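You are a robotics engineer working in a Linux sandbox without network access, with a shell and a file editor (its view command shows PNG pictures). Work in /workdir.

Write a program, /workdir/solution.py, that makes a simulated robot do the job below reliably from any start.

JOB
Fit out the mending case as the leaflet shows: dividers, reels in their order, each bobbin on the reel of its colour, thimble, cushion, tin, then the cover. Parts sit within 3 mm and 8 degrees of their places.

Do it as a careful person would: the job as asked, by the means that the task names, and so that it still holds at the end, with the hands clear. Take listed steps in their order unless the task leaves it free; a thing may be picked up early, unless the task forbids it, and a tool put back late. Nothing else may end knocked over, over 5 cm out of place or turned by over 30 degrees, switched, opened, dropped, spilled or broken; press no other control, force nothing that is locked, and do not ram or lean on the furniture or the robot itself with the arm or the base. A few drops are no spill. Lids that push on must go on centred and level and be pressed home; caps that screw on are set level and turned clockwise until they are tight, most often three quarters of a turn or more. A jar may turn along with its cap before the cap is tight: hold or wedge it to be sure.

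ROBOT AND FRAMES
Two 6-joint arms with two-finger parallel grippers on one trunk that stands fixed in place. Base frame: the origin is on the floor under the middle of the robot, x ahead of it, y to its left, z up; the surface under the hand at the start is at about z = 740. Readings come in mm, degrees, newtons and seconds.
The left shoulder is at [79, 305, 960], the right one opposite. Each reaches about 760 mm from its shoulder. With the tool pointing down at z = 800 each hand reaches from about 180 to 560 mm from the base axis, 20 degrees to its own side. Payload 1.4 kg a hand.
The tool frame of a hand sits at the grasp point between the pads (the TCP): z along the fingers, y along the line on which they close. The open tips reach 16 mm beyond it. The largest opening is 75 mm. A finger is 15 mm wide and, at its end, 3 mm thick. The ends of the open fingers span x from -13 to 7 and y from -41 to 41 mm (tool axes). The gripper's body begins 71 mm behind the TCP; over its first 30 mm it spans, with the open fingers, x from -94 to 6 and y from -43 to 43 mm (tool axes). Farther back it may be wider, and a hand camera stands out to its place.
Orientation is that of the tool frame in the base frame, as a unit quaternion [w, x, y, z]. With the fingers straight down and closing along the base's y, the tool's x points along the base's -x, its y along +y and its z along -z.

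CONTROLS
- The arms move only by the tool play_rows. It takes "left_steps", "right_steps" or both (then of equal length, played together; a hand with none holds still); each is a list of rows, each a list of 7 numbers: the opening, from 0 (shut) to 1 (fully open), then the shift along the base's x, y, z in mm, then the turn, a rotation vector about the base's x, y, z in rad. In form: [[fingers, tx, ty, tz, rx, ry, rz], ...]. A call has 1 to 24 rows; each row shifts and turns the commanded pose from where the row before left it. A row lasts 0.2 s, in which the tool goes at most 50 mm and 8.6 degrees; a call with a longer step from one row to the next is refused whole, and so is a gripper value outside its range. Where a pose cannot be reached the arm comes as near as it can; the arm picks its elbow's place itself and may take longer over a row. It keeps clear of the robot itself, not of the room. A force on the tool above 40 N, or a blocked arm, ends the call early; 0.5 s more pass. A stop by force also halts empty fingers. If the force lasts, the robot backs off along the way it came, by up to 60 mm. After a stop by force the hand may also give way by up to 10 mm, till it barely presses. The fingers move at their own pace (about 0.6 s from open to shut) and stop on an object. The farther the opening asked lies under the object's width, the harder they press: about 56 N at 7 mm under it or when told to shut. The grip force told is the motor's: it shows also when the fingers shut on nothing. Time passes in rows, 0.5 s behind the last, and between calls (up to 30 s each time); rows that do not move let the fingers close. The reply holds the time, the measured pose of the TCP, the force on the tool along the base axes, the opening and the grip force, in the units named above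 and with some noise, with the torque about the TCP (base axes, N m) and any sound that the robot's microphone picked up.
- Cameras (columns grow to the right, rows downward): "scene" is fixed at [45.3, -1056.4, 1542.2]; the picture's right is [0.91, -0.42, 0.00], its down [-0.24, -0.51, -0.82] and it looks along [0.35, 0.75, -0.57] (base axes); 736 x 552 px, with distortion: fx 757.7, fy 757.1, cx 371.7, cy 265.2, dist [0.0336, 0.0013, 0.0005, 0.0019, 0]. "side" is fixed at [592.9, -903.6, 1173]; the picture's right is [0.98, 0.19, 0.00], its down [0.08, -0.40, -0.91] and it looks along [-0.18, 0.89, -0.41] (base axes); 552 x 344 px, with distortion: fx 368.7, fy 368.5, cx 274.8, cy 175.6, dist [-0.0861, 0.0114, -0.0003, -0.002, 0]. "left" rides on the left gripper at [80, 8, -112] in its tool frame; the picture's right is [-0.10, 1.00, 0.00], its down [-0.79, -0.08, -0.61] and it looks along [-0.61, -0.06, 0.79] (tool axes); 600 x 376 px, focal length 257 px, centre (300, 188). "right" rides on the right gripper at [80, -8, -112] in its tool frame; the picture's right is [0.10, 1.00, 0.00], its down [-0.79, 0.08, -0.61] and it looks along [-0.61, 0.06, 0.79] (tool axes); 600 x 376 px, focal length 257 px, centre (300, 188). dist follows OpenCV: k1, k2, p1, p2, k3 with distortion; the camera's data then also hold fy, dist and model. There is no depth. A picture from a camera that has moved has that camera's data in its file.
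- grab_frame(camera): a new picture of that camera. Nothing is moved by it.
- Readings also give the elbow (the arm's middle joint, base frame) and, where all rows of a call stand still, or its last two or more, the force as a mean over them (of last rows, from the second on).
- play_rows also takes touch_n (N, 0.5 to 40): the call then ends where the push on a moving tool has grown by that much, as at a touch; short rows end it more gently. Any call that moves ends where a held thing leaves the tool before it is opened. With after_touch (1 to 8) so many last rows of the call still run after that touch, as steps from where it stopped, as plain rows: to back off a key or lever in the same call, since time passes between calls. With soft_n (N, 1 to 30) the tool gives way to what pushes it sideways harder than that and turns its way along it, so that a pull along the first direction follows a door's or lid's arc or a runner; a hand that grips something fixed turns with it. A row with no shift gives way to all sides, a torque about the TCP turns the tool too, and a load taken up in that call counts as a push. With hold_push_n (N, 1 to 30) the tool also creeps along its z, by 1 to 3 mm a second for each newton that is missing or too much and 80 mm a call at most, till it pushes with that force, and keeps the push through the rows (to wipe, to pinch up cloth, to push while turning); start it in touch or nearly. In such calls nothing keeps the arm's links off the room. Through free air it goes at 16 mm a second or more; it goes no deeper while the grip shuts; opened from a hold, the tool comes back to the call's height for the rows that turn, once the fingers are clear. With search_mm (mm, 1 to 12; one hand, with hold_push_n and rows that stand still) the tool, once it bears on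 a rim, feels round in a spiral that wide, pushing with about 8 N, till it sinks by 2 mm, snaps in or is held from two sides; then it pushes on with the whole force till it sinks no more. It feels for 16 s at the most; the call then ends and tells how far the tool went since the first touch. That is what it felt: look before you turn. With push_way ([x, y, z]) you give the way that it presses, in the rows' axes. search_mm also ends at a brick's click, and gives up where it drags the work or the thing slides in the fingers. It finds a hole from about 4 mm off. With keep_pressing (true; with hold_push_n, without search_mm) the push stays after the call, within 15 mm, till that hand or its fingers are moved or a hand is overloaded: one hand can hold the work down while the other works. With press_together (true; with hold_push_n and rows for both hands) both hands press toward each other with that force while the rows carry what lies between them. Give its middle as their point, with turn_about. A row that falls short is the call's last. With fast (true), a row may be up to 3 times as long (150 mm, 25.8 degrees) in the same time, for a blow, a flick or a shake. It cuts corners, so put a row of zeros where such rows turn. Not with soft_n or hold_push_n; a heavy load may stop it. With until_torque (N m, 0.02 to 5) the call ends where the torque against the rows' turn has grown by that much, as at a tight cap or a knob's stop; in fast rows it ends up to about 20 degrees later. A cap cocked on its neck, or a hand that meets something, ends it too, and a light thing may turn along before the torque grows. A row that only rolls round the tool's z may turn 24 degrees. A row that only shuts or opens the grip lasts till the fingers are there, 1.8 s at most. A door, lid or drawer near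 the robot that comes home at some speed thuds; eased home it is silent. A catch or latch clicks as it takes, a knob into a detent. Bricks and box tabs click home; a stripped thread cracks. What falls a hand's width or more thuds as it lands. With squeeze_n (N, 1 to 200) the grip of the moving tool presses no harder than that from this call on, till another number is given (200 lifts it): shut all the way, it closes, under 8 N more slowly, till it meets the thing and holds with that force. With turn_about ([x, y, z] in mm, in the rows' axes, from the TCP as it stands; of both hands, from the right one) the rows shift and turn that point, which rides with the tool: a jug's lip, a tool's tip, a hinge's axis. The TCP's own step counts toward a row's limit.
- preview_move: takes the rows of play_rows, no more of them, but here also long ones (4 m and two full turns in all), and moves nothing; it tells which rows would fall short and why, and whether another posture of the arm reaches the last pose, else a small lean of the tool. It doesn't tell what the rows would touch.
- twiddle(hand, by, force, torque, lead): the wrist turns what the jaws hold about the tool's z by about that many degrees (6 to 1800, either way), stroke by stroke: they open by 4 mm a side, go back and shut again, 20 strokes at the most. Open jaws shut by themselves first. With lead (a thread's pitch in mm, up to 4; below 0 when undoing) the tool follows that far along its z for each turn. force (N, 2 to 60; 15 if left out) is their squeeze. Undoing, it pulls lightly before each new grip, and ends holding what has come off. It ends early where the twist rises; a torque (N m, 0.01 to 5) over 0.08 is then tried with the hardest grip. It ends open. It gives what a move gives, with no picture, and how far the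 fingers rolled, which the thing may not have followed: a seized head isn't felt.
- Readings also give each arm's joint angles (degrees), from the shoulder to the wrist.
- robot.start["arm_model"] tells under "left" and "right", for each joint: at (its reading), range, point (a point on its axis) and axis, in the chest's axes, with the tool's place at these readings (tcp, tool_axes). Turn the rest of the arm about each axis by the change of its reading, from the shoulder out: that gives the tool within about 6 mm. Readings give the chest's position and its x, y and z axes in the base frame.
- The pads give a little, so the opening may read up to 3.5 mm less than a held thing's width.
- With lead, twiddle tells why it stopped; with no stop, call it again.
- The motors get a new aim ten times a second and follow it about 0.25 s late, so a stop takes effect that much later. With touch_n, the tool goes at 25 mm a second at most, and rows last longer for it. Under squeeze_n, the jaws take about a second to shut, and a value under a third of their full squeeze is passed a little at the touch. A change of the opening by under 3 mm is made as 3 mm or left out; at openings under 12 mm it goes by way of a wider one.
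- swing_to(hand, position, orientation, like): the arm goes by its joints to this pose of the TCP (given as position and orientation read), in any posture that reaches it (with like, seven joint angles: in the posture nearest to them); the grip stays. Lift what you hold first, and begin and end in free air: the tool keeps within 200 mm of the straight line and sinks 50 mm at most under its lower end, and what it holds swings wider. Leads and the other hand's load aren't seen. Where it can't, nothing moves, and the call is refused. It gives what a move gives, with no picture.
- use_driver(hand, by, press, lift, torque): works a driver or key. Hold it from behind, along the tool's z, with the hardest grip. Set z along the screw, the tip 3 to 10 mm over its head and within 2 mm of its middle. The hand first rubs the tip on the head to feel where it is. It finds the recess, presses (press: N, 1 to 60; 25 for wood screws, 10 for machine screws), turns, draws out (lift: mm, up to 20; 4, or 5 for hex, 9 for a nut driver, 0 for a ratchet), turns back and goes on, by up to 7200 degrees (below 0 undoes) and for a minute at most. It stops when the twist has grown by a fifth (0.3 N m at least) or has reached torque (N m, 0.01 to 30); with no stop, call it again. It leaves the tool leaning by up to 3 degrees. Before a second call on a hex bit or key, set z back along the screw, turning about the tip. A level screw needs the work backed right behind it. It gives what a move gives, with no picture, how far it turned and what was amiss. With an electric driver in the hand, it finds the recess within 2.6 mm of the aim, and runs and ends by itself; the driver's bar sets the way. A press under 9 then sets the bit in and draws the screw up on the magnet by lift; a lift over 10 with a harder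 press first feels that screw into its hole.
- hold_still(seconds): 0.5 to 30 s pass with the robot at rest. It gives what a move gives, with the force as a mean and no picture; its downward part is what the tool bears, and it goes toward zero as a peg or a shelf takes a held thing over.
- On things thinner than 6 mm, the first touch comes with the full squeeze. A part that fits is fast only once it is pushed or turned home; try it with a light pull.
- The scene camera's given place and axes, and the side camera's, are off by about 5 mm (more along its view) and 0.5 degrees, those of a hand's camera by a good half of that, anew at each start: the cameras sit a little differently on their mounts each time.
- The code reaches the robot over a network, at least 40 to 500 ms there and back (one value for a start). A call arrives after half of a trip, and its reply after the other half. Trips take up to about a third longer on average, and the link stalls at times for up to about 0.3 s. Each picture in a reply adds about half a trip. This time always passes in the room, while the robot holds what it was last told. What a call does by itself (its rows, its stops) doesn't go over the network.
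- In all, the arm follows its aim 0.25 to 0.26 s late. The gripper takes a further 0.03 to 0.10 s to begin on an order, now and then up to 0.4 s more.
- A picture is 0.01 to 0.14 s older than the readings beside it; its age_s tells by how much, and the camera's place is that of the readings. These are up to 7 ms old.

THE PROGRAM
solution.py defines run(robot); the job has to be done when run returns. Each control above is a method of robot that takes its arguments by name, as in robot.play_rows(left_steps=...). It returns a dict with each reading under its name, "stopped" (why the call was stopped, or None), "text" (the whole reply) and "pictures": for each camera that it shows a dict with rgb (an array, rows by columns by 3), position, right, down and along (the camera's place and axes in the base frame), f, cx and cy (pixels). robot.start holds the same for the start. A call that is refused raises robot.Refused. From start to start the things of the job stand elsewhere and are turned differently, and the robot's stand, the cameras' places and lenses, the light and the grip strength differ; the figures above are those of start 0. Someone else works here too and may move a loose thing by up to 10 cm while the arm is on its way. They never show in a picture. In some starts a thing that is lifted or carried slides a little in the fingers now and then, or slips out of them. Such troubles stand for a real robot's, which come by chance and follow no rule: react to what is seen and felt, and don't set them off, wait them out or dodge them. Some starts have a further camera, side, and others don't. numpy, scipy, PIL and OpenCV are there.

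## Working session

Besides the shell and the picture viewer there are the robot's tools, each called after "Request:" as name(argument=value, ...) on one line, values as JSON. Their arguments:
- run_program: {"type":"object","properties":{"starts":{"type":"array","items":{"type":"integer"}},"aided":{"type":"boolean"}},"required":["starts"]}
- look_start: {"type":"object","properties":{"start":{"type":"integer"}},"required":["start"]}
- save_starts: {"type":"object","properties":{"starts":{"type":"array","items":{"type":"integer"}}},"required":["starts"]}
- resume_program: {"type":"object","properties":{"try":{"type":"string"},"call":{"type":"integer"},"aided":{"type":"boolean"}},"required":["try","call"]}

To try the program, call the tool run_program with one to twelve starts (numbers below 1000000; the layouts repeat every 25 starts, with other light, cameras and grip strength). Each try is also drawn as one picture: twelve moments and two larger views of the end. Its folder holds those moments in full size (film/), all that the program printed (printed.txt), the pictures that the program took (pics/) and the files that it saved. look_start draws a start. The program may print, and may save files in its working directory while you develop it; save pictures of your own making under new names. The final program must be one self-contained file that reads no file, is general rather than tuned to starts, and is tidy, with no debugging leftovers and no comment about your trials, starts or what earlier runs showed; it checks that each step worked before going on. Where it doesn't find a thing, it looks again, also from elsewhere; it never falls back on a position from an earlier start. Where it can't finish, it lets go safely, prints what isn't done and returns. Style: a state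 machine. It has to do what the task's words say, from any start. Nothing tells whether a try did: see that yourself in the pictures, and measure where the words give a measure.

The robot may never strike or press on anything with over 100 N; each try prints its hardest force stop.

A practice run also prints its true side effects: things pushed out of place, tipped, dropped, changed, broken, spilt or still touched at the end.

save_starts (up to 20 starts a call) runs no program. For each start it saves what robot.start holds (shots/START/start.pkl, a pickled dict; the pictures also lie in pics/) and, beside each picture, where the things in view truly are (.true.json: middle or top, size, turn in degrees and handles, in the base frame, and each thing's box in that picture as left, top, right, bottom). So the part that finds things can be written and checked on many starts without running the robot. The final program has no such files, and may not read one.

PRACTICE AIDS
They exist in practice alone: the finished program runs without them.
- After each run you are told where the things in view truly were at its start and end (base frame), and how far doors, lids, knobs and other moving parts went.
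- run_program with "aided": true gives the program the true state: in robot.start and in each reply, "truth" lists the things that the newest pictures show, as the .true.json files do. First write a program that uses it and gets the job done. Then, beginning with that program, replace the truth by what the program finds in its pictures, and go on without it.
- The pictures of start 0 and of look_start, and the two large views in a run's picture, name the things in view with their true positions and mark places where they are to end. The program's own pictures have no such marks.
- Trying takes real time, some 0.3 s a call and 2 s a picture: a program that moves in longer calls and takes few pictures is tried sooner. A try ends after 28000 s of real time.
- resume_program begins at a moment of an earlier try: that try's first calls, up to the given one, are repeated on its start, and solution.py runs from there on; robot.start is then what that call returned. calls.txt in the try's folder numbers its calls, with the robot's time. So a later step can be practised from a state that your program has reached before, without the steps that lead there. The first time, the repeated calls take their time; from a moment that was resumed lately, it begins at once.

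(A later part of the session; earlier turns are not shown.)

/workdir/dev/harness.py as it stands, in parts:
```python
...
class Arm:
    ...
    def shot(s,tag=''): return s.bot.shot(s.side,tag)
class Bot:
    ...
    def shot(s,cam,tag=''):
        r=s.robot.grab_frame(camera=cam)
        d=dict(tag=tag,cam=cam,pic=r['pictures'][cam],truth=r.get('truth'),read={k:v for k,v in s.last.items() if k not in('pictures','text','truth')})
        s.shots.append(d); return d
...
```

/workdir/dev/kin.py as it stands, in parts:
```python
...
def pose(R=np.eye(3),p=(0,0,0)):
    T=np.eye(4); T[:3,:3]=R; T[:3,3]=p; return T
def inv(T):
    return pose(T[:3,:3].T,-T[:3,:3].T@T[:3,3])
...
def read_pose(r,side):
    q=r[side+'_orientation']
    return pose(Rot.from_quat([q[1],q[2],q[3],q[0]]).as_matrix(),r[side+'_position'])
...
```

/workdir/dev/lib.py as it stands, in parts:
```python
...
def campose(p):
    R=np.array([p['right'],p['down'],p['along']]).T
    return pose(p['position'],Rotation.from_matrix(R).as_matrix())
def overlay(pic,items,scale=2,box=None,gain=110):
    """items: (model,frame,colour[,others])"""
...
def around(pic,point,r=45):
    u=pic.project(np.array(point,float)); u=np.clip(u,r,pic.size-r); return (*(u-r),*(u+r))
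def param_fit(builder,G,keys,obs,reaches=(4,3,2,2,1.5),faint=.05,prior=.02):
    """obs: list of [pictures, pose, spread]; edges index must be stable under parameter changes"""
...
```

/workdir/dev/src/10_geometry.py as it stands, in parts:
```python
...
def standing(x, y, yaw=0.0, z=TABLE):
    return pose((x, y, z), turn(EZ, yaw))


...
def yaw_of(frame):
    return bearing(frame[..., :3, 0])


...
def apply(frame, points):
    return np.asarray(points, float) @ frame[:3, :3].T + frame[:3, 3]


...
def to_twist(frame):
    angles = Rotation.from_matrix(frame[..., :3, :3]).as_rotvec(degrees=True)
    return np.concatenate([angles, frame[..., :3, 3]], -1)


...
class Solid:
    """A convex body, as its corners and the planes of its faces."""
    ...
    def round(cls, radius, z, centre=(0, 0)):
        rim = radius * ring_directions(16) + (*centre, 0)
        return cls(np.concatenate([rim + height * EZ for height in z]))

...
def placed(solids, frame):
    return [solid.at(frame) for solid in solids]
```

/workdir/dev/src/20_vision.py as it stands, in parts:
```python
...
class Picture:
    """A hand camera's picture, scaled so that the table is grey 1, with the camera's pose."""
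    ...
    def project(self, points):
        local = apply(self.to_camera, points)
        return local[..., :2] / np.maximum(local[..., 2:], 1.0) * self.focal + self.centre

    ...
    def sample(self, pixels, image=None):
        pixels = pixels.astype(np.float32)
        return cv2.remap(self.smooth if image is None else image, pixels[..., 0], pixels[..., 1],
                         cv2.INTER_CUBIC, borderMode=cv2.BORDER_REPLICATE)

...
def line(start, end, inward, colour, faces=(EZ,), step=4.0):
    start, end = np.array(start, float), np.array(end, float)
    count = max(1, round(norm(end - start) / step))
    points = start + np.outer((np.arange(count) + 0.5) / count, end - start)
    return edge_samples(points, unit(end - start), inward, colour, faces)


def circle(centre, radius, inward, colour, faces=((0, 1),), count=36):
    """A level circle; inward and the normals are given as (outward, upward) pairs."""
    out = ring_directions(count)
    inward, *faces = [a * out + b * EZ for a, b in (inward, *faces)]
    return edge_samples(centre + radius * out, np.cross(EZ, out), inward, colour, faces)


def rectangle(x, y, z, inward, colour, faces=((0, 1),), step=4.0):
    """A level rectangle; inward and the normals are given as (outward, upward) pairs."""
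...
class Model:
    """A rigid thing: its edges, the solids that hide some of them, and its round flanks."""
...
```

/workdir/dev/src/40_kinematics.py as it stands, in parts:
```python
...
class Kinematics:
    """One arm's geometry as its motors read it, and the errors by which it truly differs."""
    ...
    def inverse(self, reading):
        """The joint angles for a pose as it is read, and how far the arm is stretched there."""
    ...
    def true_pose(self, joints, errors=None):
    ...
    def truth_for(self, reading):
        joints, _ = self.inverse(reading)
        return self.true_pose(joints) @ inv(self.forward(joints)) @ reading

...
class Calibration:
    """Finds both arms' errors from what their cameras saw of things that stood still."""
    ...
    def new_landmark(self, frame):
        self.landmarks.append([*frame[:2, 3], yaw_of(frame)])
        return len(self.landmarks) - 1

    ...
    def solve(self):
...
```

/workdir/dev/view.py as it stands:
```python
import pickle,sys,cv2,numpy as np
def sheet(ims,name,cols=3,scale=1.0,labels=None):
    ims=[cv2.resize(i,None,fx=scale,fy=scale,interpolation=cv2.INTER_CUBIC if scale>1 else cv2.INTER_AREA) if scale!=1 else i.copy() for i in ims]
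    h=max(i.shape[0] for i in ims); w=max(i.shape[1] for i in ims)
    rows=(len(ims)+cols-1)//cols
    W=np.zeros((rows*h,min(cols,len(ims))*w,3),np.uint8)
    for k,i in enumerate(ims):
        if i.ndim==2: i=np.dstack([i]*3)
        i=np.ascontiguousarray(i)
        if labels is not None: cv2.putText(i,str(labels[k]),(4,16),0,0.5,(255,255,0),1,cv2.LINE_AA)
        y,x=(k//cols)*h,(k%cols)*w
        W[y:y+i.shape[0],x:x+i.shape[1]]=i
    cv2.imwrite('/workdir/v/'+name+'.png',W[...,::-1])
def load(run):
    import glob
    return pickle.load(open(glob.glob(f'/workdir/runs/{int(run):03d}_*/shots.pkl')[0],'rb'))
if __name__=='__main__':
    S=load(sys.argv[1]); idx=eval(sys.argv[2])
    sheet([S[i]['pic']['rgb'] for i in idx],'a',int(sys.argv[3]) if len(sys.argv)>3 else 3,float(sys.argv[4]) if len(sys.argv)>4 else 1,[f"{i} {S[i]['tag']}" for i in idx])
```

View /workdir/v/a.png

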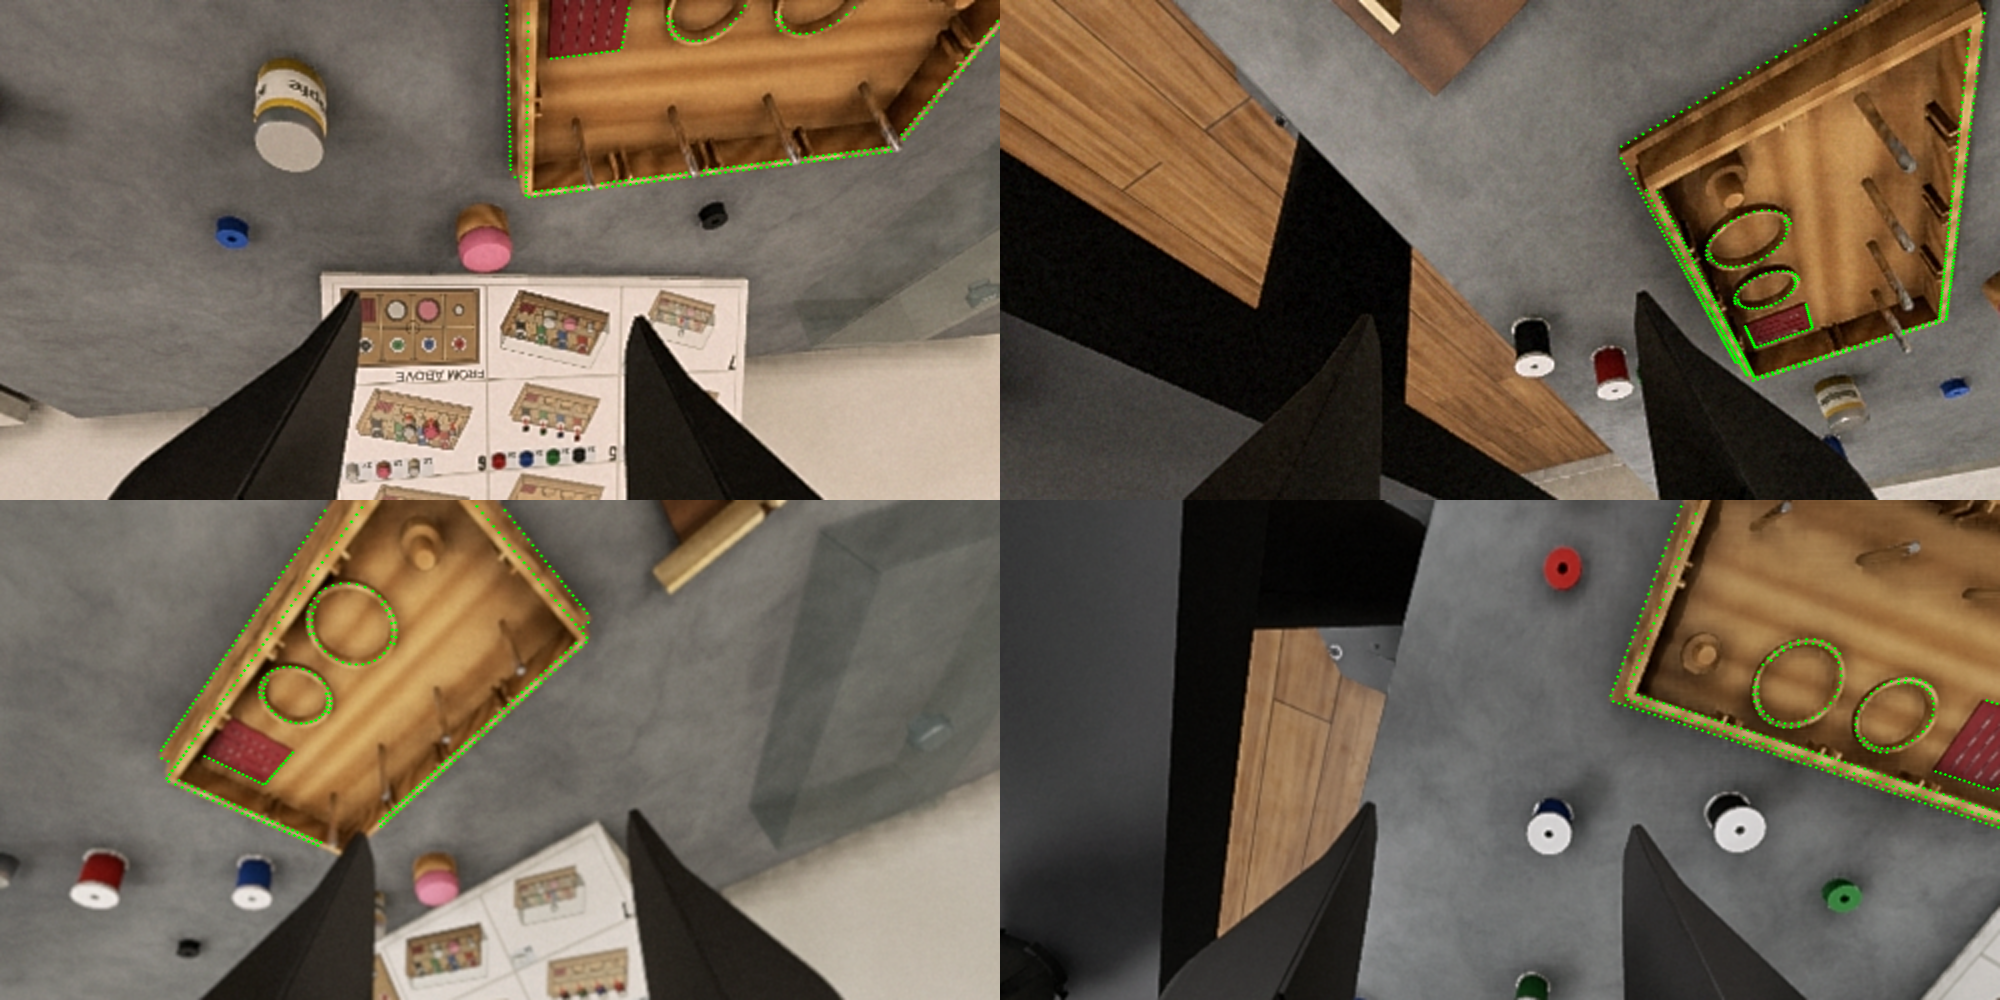

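```bash
cd /workdir/dev; cat > src/30_models.py <<'E'
# ---------------------------------------------------------------- the things, in mm

UP, OUT, IN, DOWN = (0, 1), (1, 0), (-1, 0), (0, -1)


def around_middle(half_x, half_y):
    return (-half_x, half_x), (-half_y, half_y)


# The case: x along its length, y toward the spindles, z up from the table.
FLOOR, RIM, SPINDLE_TOP = 8.0, 32.0, 62.0
CASE = Model(
    [rectangle(*around_middle(120, 64), RIM, OUT, BRIGHT, (UP, IN)),
     rectangle(*around_middle(124.5, 68.3), RIM, IN, LIT_WOOD, (UP, (-1, 0.3))),
     rectangle(*around_middle(130.6, 74.6), 7.7, IN, WOODY, (UP, IN)),
     rectangle(*around_middle(130.8, 74.7), 2.0, UP, WOODY, (OUT,)),
     rectangle((70.2, 109.9), (-55.1, -11.2), 10.4, IN, CRIMSON, (UP, IN), 3),
     *(circle((x, -33.1, 14.7), radius, inward, BRIGHT, (UP, (-inward[0], 0.3)))
       for x, radius, inward in ((-30, 24.65, IN), (-30, 22.4, OUT),
                                 (30, 21.15, IN), (30, 18.9, OUT)))],
    [*(Solid.box(x, y, (0, RIM - 1)) for x, y in (
        ((-125, 125), (-69, -64.5)), ((-125, 125), (64.5, 69)),
        ((-125, -120.5), (-69, 69)), ((120.5, 125), (-69, 69)))),
     Solid.box(*around_middle(129.5, 73.5), (0, FLOOR - 1)),
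     *(Solid.round(2.5, (FLOOR, SPINDLE_TOP), (x, 33)) for x in (-90, -30, 30, 90))])
E
cat > src/35_hand.py <<'E'
# ---------------------------------------------------------------- the hand, in its tool frame

FULL_OPENING, FINGERTIP = 75.0, 16.0
FINGER_SECTIONS = ((16, -6, 3), (0, -21, 5), (-30, -46, 15), (-55, -95, 29), (-72, -95, 29))
FINGERS = [[Solid([(x, side * y, z) for z, back, thickness in sections
                   for x in (back, 7.5) for y in (0, thickness)])
            for sections in (FINGER_SECTIONS[:3], FINGER_SECTIONS[2:])] for side in (-1, 1)]
PALM = Solid.box((-96, 12), (-58, 58), (-105, -55))
WRIST_BODY = [Solid.round(36, (-200, -100), (-44, 0)), Solid.box((-100, 20), (-45, 45), (-270, -135)),
              Solid.box((0, 80), (-20, 20), (-140, -112)),
              Solid.box((62, 112), (-32, 32), (-148, -96))]


def hand_solids(opening):
    return [PALM] + [solid.at(pose(side * opening / 2 * EY))
                     for side, finger in zip((-1, 1), FINGERS) for solid in finger]


def finger_outline():
    """The edges of the open fingers as the hand's own camera sees them."""
    outer = ((10, 2.37), (5, 3.28), (0, 4.2), (-10, 5.78), (-20, 9.21), (-30, 13.56),
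             (-40, 17.7), (-50, 21.82))
    inner = ((8, -13.59), (3, -18.11), (-4, -22.8), (-12, -27.78), (-20, -32.86), (-30, -39.21))
    edges = []
    for side in (-1, 1):
        pad = np.array([1.8, side * FULL_OPENING / 2, -1.5])
        for corners, inward, step in (
                ([(6, side * y, z) for z, y in outer], -side * EY, 2.1),
                ([(x, 0, z) for z, x in inner], EX, 2.1),
                ([(6, side * y, 12.95) for y in (0.8, 2.0)], -EZ, 0.4)):
            edges += [line(pad + a, pad + b, inward, -BRIGHT, (-EZ,), step)
                      for a, b in itertools.pairwise(corners)]
    return Model(edges)
E
cat > cal.py <<'E'
from lib import *
from kin import read_pose
class A:
    def __init__(s,side):
        s.side=side; g=1 if side=='left' else -1
        s.kinematics=Kinematics(g); s.given=pose((80,8*g,-111.5-.5*g),Rotation.from_euler('ZYX',[90+5.6*g,0,-37.73],degrees=True).as_matrix()); s.mount=s.given
        s.grey=np.array([105,108,105.])
    def pic(s,shot,use='tool'):
        read=read_pose(shot['read'],s.side) if use=='tool' else campose(shot['pic'])@inv(s.given)
        T=s.kinematics.truth_for(read)
        p=Picture(shot['pic'],T@s.mount,s.grey,placed(hand_solids(shot['read'][s.side+'_width']),T)); p.joints=s.kinematics.inverse(read)[0]; p.tool=T
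        return p
    def fingers(s,start):
        d=start['pictures'][s.side]
        f=Fit([Picture(d,s.given,np.median(d['rgb'][60:150],(0,1)),[])],finger_outline(),np.eye(4),[.2,.2,.2,3,3,3],(10,6,3,2))
        s.mount=inv(f.pose)@s.given; return f
def setup(st):
    arms={k:A(k) for k in('left','right')}; start=pickle.load(open(f'/workdir/shots/{st}/start.pkl','rb'))
    for a in arms.values(): a.fingers(start)
    return arms
def residuals(cal):
    return np.array([to_twist(inv(cal.arms[w].kinematics.true_pose(j))@standing(*cal.landmarks[l])@t) for w,l,j,t,_ in cal.sightings])
if __name__=='__main__':
    import time
    out=pickle.load(open('kin6.pkl','rb'))
    for st,(C,D) in out.items():
        S=pickle.load(open(f'../runs/006_start{st}/shots.pkl','rb'))
        for use in('tool','cam'):
            arms=setup(st); cal=Calibration(list(arms.values())); cal.new_landmark(C)
            for d in D:
                s=[s for s in S if np.abs(campose(s['pic'])-d['camread']).max()<.05][0]; a=arms[s['cam']]; p=a.pic(s,use)
                f=Fit([p],CASE,p.camera@d['M'],[1,1,1,5,5,5],(3,2)); cal.add(0,a,p,f)
            t=time.time(); cal.solve(); r=residuals(cal); w=np.array([s[0] for s in cal.sightings])
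            print(st,use,round(time.time()-t,1),np.sqrt((r[w==0]**2).mean(0)),np.sqrt((r[w==1]**2).mean(0)),cal.landmarks,C[:2,3])
        for a in arms.values(): print(a.kinematics.errors)
E
time python3 cal.py
```

```text
24 tool 0.3 [0.12 0.1  0.1  0.54 0.57 0.48] [0.16 0.16 0.15 0.74 0.72 0.65] [array([451.29,  38.7 , -83.32])] [453.  32.]
24 cam 0.3 [0.11 0.09 0.09 0.53 0.56 0.44] [0.15 0.16 0.14 0.79 0.68 0.66] [array([451.54,  38.05, -83.32])] [453.  32.]
[ 0.67  0.65 -0.13  2.27 -0.84 -0.    0.17 -0.75  0.08  1.1   0.51 -1.57  0.08 -0.25 -0.02  0.1   0.37  0.54  0.09  0.93  0.86 -0.32  0.4 ]
[ 1.17  0.    0.43 -1.15  1.24  2.68 -0.05 -0.66  0.14 -1.1  -0.51  0.13  0.07 -0.06  0.12 -0.21 -0.15  1.27  0.27  0.9   0.79  0.14  0.06]
21 tool 0.3 [0.29 0.13 0.16 0.65 0.97 0.75] [0.17 0.1  0.12 0.77 0.66 0.67] [array([498.29,  71.56, -78.41])] [500.  74.]
21 cam 0.3 [0.28 0.12 0.15 0.68 0.98 0.73] [0.16 0.11 0.1  0.79 0.64 0.58] [array([498.9 ,  71.06, -78.44])] [500.  74.]
[-0.79  0.64  0.38 -0.1  -1.95  0.35  0.   -1.24 -0.1  -0.54 -2.9  -0.07  0.11  0.13 -0.    0.11  0.33  0.81  0.26  0.7   0.8  -0.34 -0.24]
[-0.11  0.39  0.06  1.38  1.48 -1.51 -0.18 -1.09 -0.01  0.54  2.9  -2.   -0.   -0.05 -0.05 -0.64 -0.23  2.64  0.31  0.85  0.88 -0.52 -0.31]
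9 tool 0.3 [0.31 0.23 0.13 0.76 1.27 1.4 ] [0.13 0.12 0.11 0.78 0.52 0.57] [array([491.53,  95.08,   4.3 ])] [499.  97.]
9 cam 0.3 [0.31 0.22 0.13 0.76 1.28 1.41] [0.12 0.12 0.1  0.77 0.56 0.57] [array([492.12,  94.91,   4.28])] [499.  97.]
[-0.61  0.89  0.15  1.03 -0.9   2.49 -0.3  -0.98 -0.08 -0.86  0.53  0.35 -0.15 -0.2   0.09  0.55  0.2   1.77  0.05  0.82  0.76 -0.37  0.44]
[-0.8   1.14 -0.73  3.29 -1.1  -1.57 -0.1  -0.45 -0.1   0.86 -0.53 -0.26 -0.17 -0.01 -0.05  0.07 -0.15  1.43  0.08  0.73  0.73  0.33 -0.87]
real	0m11.345s
user	0m13.144s
sys	0m0.267s
```

```bash
cd /workdir/dev; cat > s2.py <<'E'
from cal import *
import os
arms=setup(2); S4=load(4); S7=load(7); S=S4+S7
if os.path.exists('s2.pkl'):
    e,C=pickle.load(open('s2.pkl','rb'))
    for a,x in zip(arms.values(),e): a.kinematics.errors=x
else:
  C=standing(430,22,-91)
  for it in range(3):
    cal=Calibration(list(arms.values())); cal.new_landmark(C)
    for s in S:
        if s['cam'] not in arms or (it==0 and s['tag']!='case'): continue
        a=arms[s['cam']]; p=a.pic(s)
        f=Fit([p],CASE,C,[3,3,3,15,15,10] if it==0 else [.5,.5,.5,3,3,3],(25,20,12,8,4,2) if it==0 else (6,3,2))
        if f.support>.75 and f.count>80: cal.add(0,a,p,f)
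    cal.solve(); C=standing(*cal.landmarks[0]); r=residuals(cal); print(len(r),np.sqrt((r**2).mean(0)),cal.landmarks)
  pickle.dump(([a.kinematics.errors for a in arms.values()],C),open('s2.pkl','wb'))
P7=[arms[s['cam']].pic(s) for s in S7]
if __name__=='__main__':
    print([(i,s['tag'],s['cam']) for i,s in enumerate(S4)])
    sheet([S7[i]['pic']['rgb'][:290] for i in (29,30,31,33,35,36)],'a',2,1.6,(29,30,31,33,35,36))
E
time python3 s2.py
```

```text
12 [0.12 0.29 0.08 0.67 0.36 0.2 ] [array([428.62,  14.4 , -92.64])]
43 [0.14 0.15 0.11 0.8  0.67 0.69] [array([428.28,  13.02, -93.02])]
43 [0.12 0.14 0.11 0.77 0.62 0.65] [array([428.3 ,  12.95, -93.05])]
[(0, 'case', 'right'), (1, 'case', 'right'), (2, 'case', 'right'), (3, 'case', 'right'), (4, 'case', 'right'), (5, 'case', 'right'), (6, 'case', 'right'), (7, 'case', 'right'), (8, '', 'scene'), (9, 'parts', 'right'), (10, 'parts', 'right'), (11, 'parts', 'right'), (12, 'parts', 'right'), (13, 'parts', 'right'), (14, 'parts', 'right'), (15, 'rack', 'left'), (16, 'rack', 'left'), (17, 'rack', 'left'), (18, 'rack', 'left'), (19, 'rack', 'left'), (20, 'rack', 'left'), (21, 'rack', 'left'), (22, 'rack', 'left'), (23, 'rack', 'left'), (24, 'rack', 'left'), (25, 'case', 'left'), (26, 'case', 'left'), (27, 'case', 'left'), (28, 'case', 'left')]
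real	0m4.434s
user	0m4.680s
sys	0m0.466s
```

View /workdir/v/a.png

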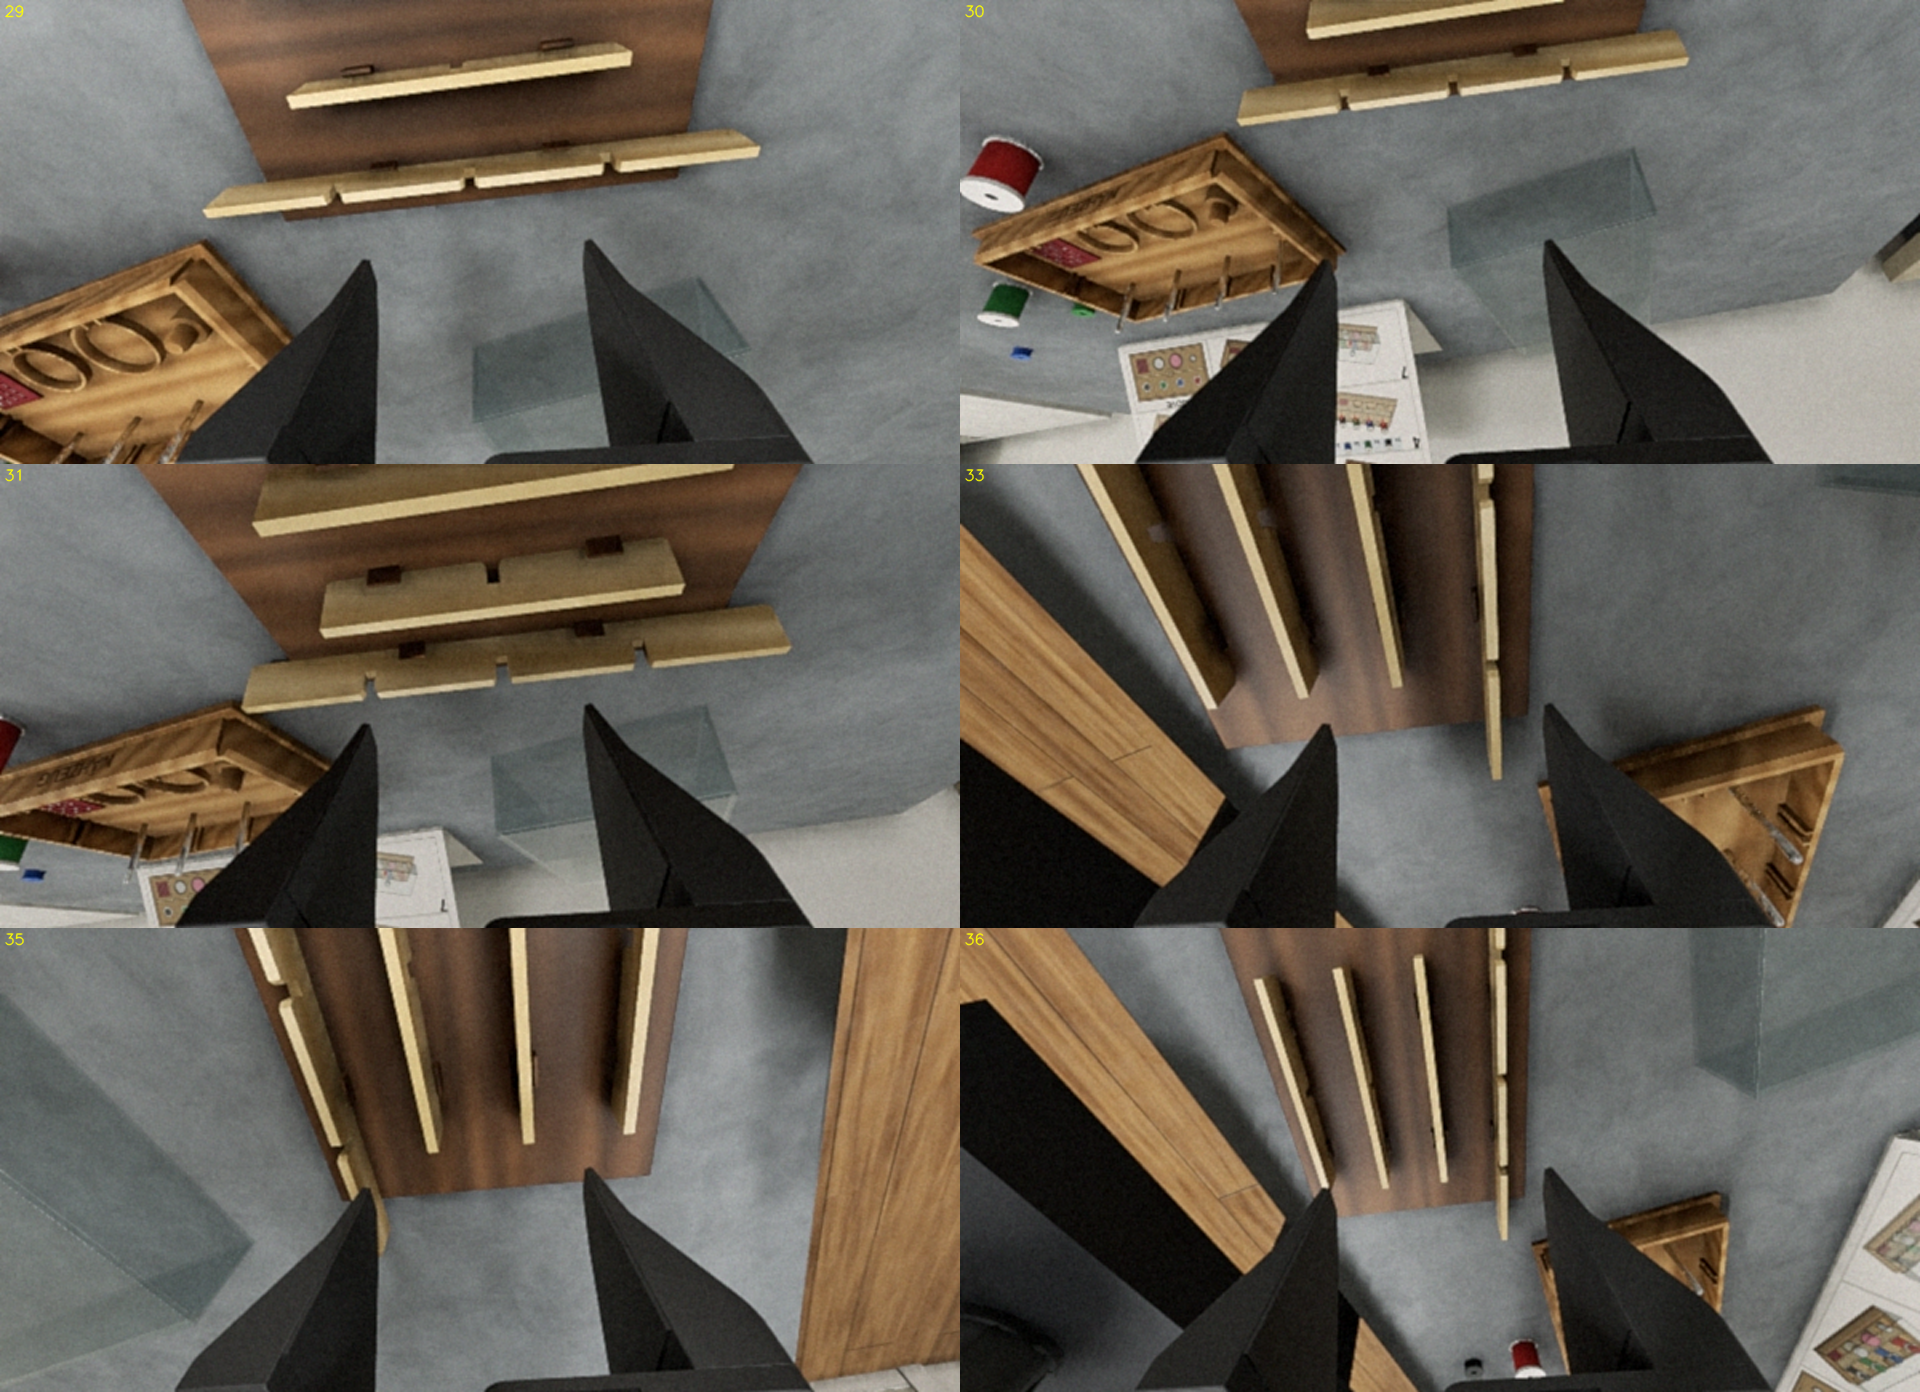

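```bash
cd /workdir/dev; cat > t8.py <<'E'
from s2 import *
G=dict(px=80,py0=-140,py1=20,pz=6,top=30,t=2,L=119.5,Sh=63.5,sp=40,n=3)
def rack(g):
    E=[rectangle((-g['px'],g['px']),(g['py0'],g['py1']),g['pz'],IN,ANY_CHANGE,(UP,IN))]
    So=[]
    for k in range(4):
        y=-k*g['sp']; h=g['Sh'] if k else g['L']
        spans=[(-h,h)] if k else [(-h,-60-g['n']),(-60+g['n'],-g['n']),(g['n'],60-g['n']),(60+g['n'],h)]
        for sp in spans: E.append(rectangle(sp,(y-g['t'],y+g['t']),g['top'],IN,BRIGHT,(UP,),4.1))
        So.append(Solid.box((-h,h),(y-1.5,y+1.5),(6,29)))
    return Model(E,So)
R=standing(371,305,-105)
P=[arms['left'].pic(s) for s in S if s['tag']=='rack']
R=Fit(P,rack(G),R,[.01,.01,3,10,10,.01],(25,15,10,6,3)).pose; print(R[:3,3],yaw_of(R))
obs=[[[p],R,np.array([.2,.2,.3,1,1,1])] for p in P]
obs=[o for o in obs if Fit(o[0],rack(G),R,o[2]).count>100]; print(len(obs))
G=param_fit(rack,G,[k for k in G if k not in('sp','top')],obs,(6,4,2,2))
def rectify(p,F,w,h,sc):
    u,v=np.meshgrid(np.arange(*w,1/sc),np.arange(*h,1/sc)[::-1]); X=apply(F,np.stack([u,0*u,v],-1))
    im=np.clip(p.sample(p.project(X),p.rgb)*150,0,255).astype(np.uint8)
    for x in range(-130,130,10):
        if w[0]<=x<w[1]: im[:8,int((x-w[0])*sc)]=255
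    for z in range(0,30,4): im[int((h[1]-z)*sc)-1,:10]=255
    return im
f=Fit([P7[31]],rack(G),R,[.3,.3,.3,2,2,2]).pose; f2=Fit([P7[30]],rack(G),R,[.3,.3,.3,2,2,2]).pose
ims=[rectify(P7[31],f@pose((0,-2,6)),(-130,130),(-6,30),7),rectify(P7[30],f2@pose((0,-2,6)),(-130,130),(-6,30),7),rectify(P7[31],f@pose((0,-42,6)),(-130,130),(-6,30),7),overlay(obs[-1][0][0],[(rack(G),obs[-1][1],(0,255,0))],3,(0,100,600,184))]
sheet(ims,'a',1)
print([round(Fit(o[0],rack(G),o[1],o[2],(2,)).support,2) for o in obs])
E
time python3 t8.py
```

```text
[377.02 298.56 740.  ] -106.2171276513765
17
median 0.102 {'px': 78.8, 'py0': -140.66, 'py1': 20.56, 'pz': 3.66, 't': 2.28, 'L': 119.71, 'Sh': 63.69, 'n': 3.72}
[0.79, 0.82, 0.89, 0.84, 0.94, 0.94, 0.93, 0.87, 0.88, 0.89, 0.92, 0.82, 0.83, 0.86, 0.84, 0.92, 0.92]
real	0m23.412s
user	0m31.547s
sys	0m0.615s
```

View /workdir/v/a.png

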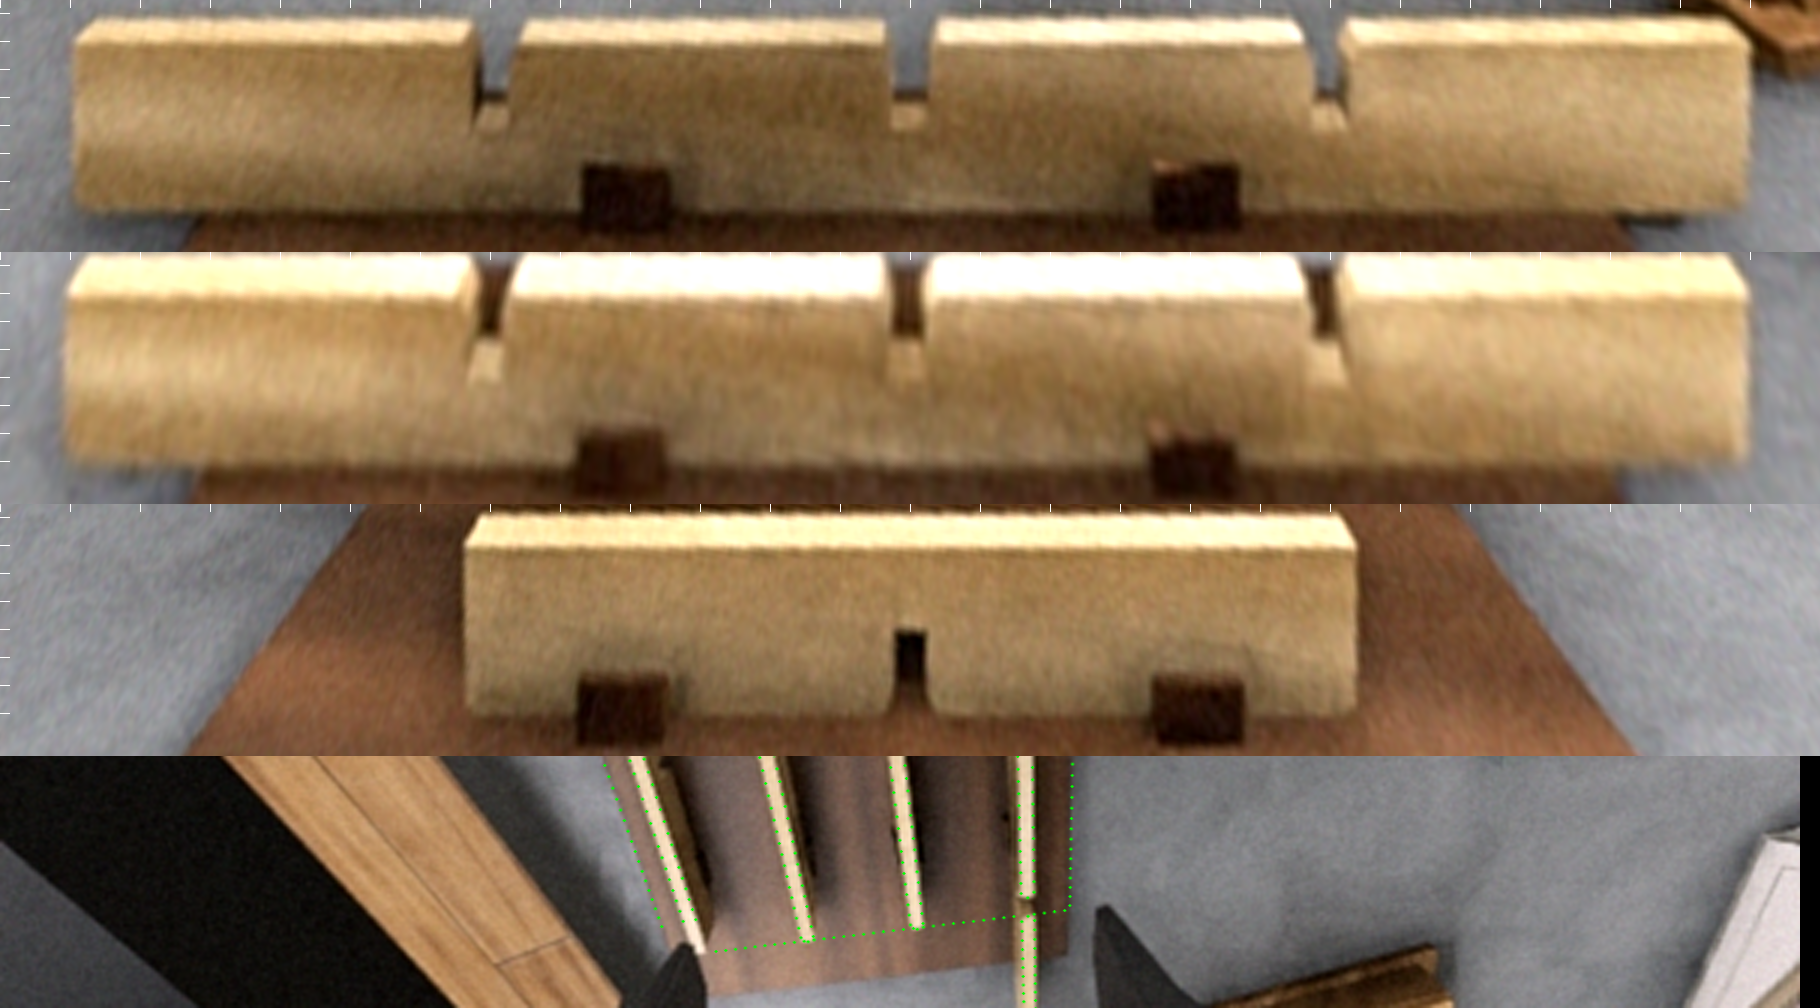

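```bash
cd /workdir/dev; sed -i 's/px=80,/px=101,/' t8.py; python3 t8.py; cat > t9.py <<'E'
from s2 import *
import json
T={t['name']:t for t in json.load(open('../shots/2/pics/000_scene.true.json'))['things']}
G=standing(428.3,12.95,-93.05)@inv(standing(430,22,-91))
ims=[]
for i in (2,3,4,6,7,8,10,11,12,14,15,16,18,19,20):
    c=apply(G,T[S7[i]['tag']]['centre']); ims.append(overlay(P7[i],[],3.5,around(P7[i],c,50)))
sheet(ims,'a',6)
E
python3 t9.py
```

```text
[377.06 298.73 740.  ] -106.1873235835239
17
median 0.094 {'px': 100.29, 'py0': -140.24, 'py1': 20.12, 'pz': 4.79, 't': 2.29, 'L': 119.68, 'Sh': 63.66, 'n': 3.77}
[1.0, 0.99, 0.99, 0.99, 0.99, 1.0, 1.0, 0.98, 0.98, 0.95, 0.99, 0.95, 0.88, 1.0, 1.0, 0.99, 0.99]
```

View /workdir/v/a.png

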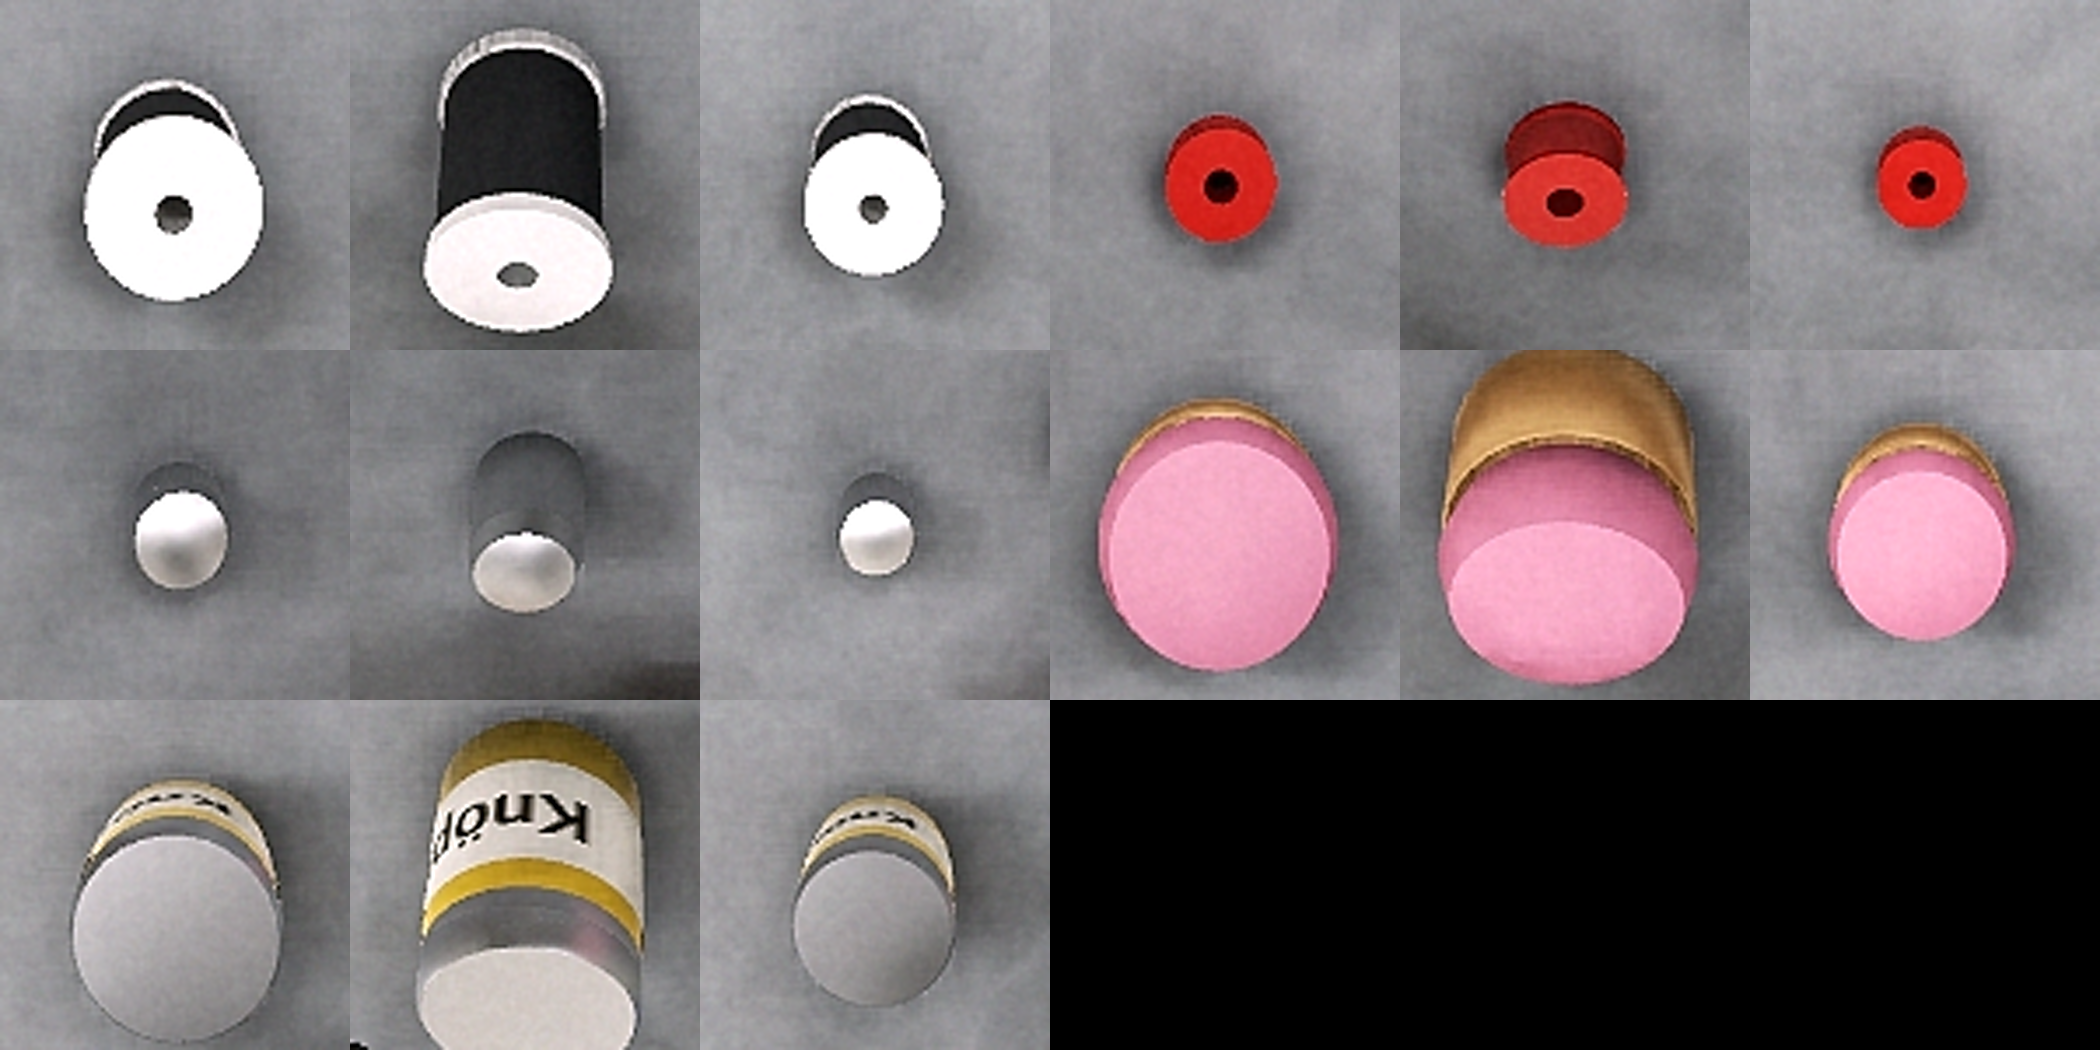

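```bash
cd /workdir/dev; cat > t9.py <<'E'
from s2 import *
import json
T={t['name']:t for t in json.load(open('../shots/2/pics/000_scene.true.json'))['things']}
Gg=standing(428.3,12.95,-93.05)@inv(standing(430,22,-91))
YELLOW=np.array([.5,.4,-.9]); PINK=np.array([.9,-1.1,.3])
def far(r,z,c): return circle((0,0,z),r,IN,c,(UP,IN),48)
def near_top(r,z,c): return circle((0,0,z),r,IN,c,(UP,OUT),48)
def band(r,z,c): return circle((0,0,z),r,UP,c,((1,.0),),48)
def hole(r,z): return circle((0,0,z),r,OUT,BRIGHT,(UP,),16)
B={'black cotton reel':(dict(r=14.25,h=38,hr=3,f=35.5,tr=13.2,b=2.5,r2=14.25),lambda g:Model([far(g['r'],g['h'],BRIGHT),hole(g['hr'],g['h']),band(g['r2'],g['f'],BRIGHT),band(g['tr'],g['b'],-BRIGHT)],[],[((g['tr'],3),(g['tr'],25),ANY_CHANGE)]),['r','hr','f','tr','b'],38),
'red bobbin':(dict(r=10.25,h=12,hr=3,b=0,f=12),lambda g:Model([far(g['r'],g['h'],ANY_CHANGE),hole(g['hr'],g['h']),near_top(g['r'],g['f'],BRIGHT),band(g['r'],g['b'],ANY_CHANGE)]),['r','hr','f','b'],12),
'thimble':(dict(r=7,h=23,b=0,rb=9),lambda g:Model([far(g['r'],g['h'],BRIGHT),near_top(g['r'],g['h'],BRIGHT),band(g['rb'],g['b'],-BRIGHT)]),['r','b'],23),
'pin cushion':(dict(r=17,h=41,pr=18,pz=21,wr=20.5,b=0,wz=20),lambda g:Model([far(g['r'],g['h'],PINK),near_top(g['r'],g['h'],BRIGHT),band(g['pr'],g['pz'],-YELLOW),band(g['wr'],g['b'],WOODY)],[],[((g['wr'],1),(g['wr'],17),WOODY)]),['r','pr','pz','wr','b'],41),
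'button tin':(dict(r=16.3,h=46,l=35,a=30,c=12,b=0,R=17),lambda g:Model([far(g['r'],g['h'],ANY_CHANGE),near_top(g['r'],g['h'],ANY_CHANGE),band(g['R'],g['l'],-YELLOW),band(g['R'],g['a'],YELLOW),band(g['R'],g['c'],-YELLOW),band(g['R'],g['b'],YELLOW)]),['r','l','a','c','b'],46)}
ims=[]
for name,(G,build,keys,h) in B.items():
    c=apply(Gg,T[name]['centre']); idx=[i for i,s in enumerate(S7) if s['tag']==name]
    F=standing(*c[:2]); obs=[]
    for i in idx:
        top=Model([build(G).edges[build(G).edges[:,0,2]==h]])
        f=Fit([P7[i]],top,F,[.01,.01,.01,10,10,.5],(20,12,6,3)); obs.append([[P7[i]],f.pose,np.array([.1,.1,.01,2,2,.4])])
    G=param_fit(build,G,keys,obs,(5,4,3,2,2),prior=.05)
    print(name,[(o[1][:3,3],round(Fit(o[0],build(G),o[1],o[2],(2,)).support,2)) for o in obs])
    ims+=[overlay(o[0][0],[(build(G),o[1],(0,255,0))],3,around(o[0][0],o[1][:3,3]+h/2*EZ,55)) for o in obs[1:3]]
sheet(ims,'a',6)
sheet([np.clip((S7[i]['pic']['rgb'][:260].astype(float)-60)*3,0,255).astype(np.uint8) for i in (22,23,24,25,26,27)],'b',3,1)
E
python3 t9.py
```

```text
median 0.09 {'r': 14.45, 'hr': 2.96, 'f': 34.56, 'tr': 13.4, 'b': 3.34}
black cotton reel [(array([ 322.49, -235.38,  741.88]), 0.78), (array([ 322.77, -235.66,  741.05]), 0.85), (array([ 322.5 , -235.68,  740.5 ]), 1.0), (array([ 321.88, -235.85,  741.58]), 0.92)]
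median 0.062 {'r': 10.4, 'hr': 3.02, 'f': 11.97, 'b': 0.21}
red bobbin [(array([ 278.81, -163.21,  740.14]), 0.99), (array([ 279.03, -163.29,  740.02]), 0.99), (array([ 279.09, -163.75,  740.34]), 0.98), (array([ 278.85, -162.84,  740.02]), 0.99)]
median 0.078 {'r': 7.7, 'b': 2.88}
thimble [(array([270.33, -49.51, 739.94]), 0.95), (array([270.47, -48.58, 739.8 ]), 0.94), (array([269.67, -48.78, 739.28]), 1.0), (array([270.05, -49.23, 740.1 ]), 0.95)]
median 0.135 {'r': 17.48, 'pr': 19.03, 'pz': 27.86, 'wr': 19.78, 'b': 7.38}
pin cushion [(array([ 254.91, -323.79,  740.45]), 0.84), (array([ 255.05, -323.73,  738.92]), 0.88), (array([ 253.03, -323.32,  737.46]), 0.93), (array([ 254.24, -323.53,  740.05]), 0.92)]
median 0.162 {'r': 16.19, 'l': 35.93, 'a': 30.47, 'c': 10.33, 'b': 1.29}
button tin [(array([ 248.03, -475.89,  738.1 ]), 0.71), (array([ 248.77, -476.27,  737.99]), 0.78), (array([ 249.66, -476.88,  740.01]), 0.95), (array([ 248.02, -476.63,  740.06]), 0.82)]
```

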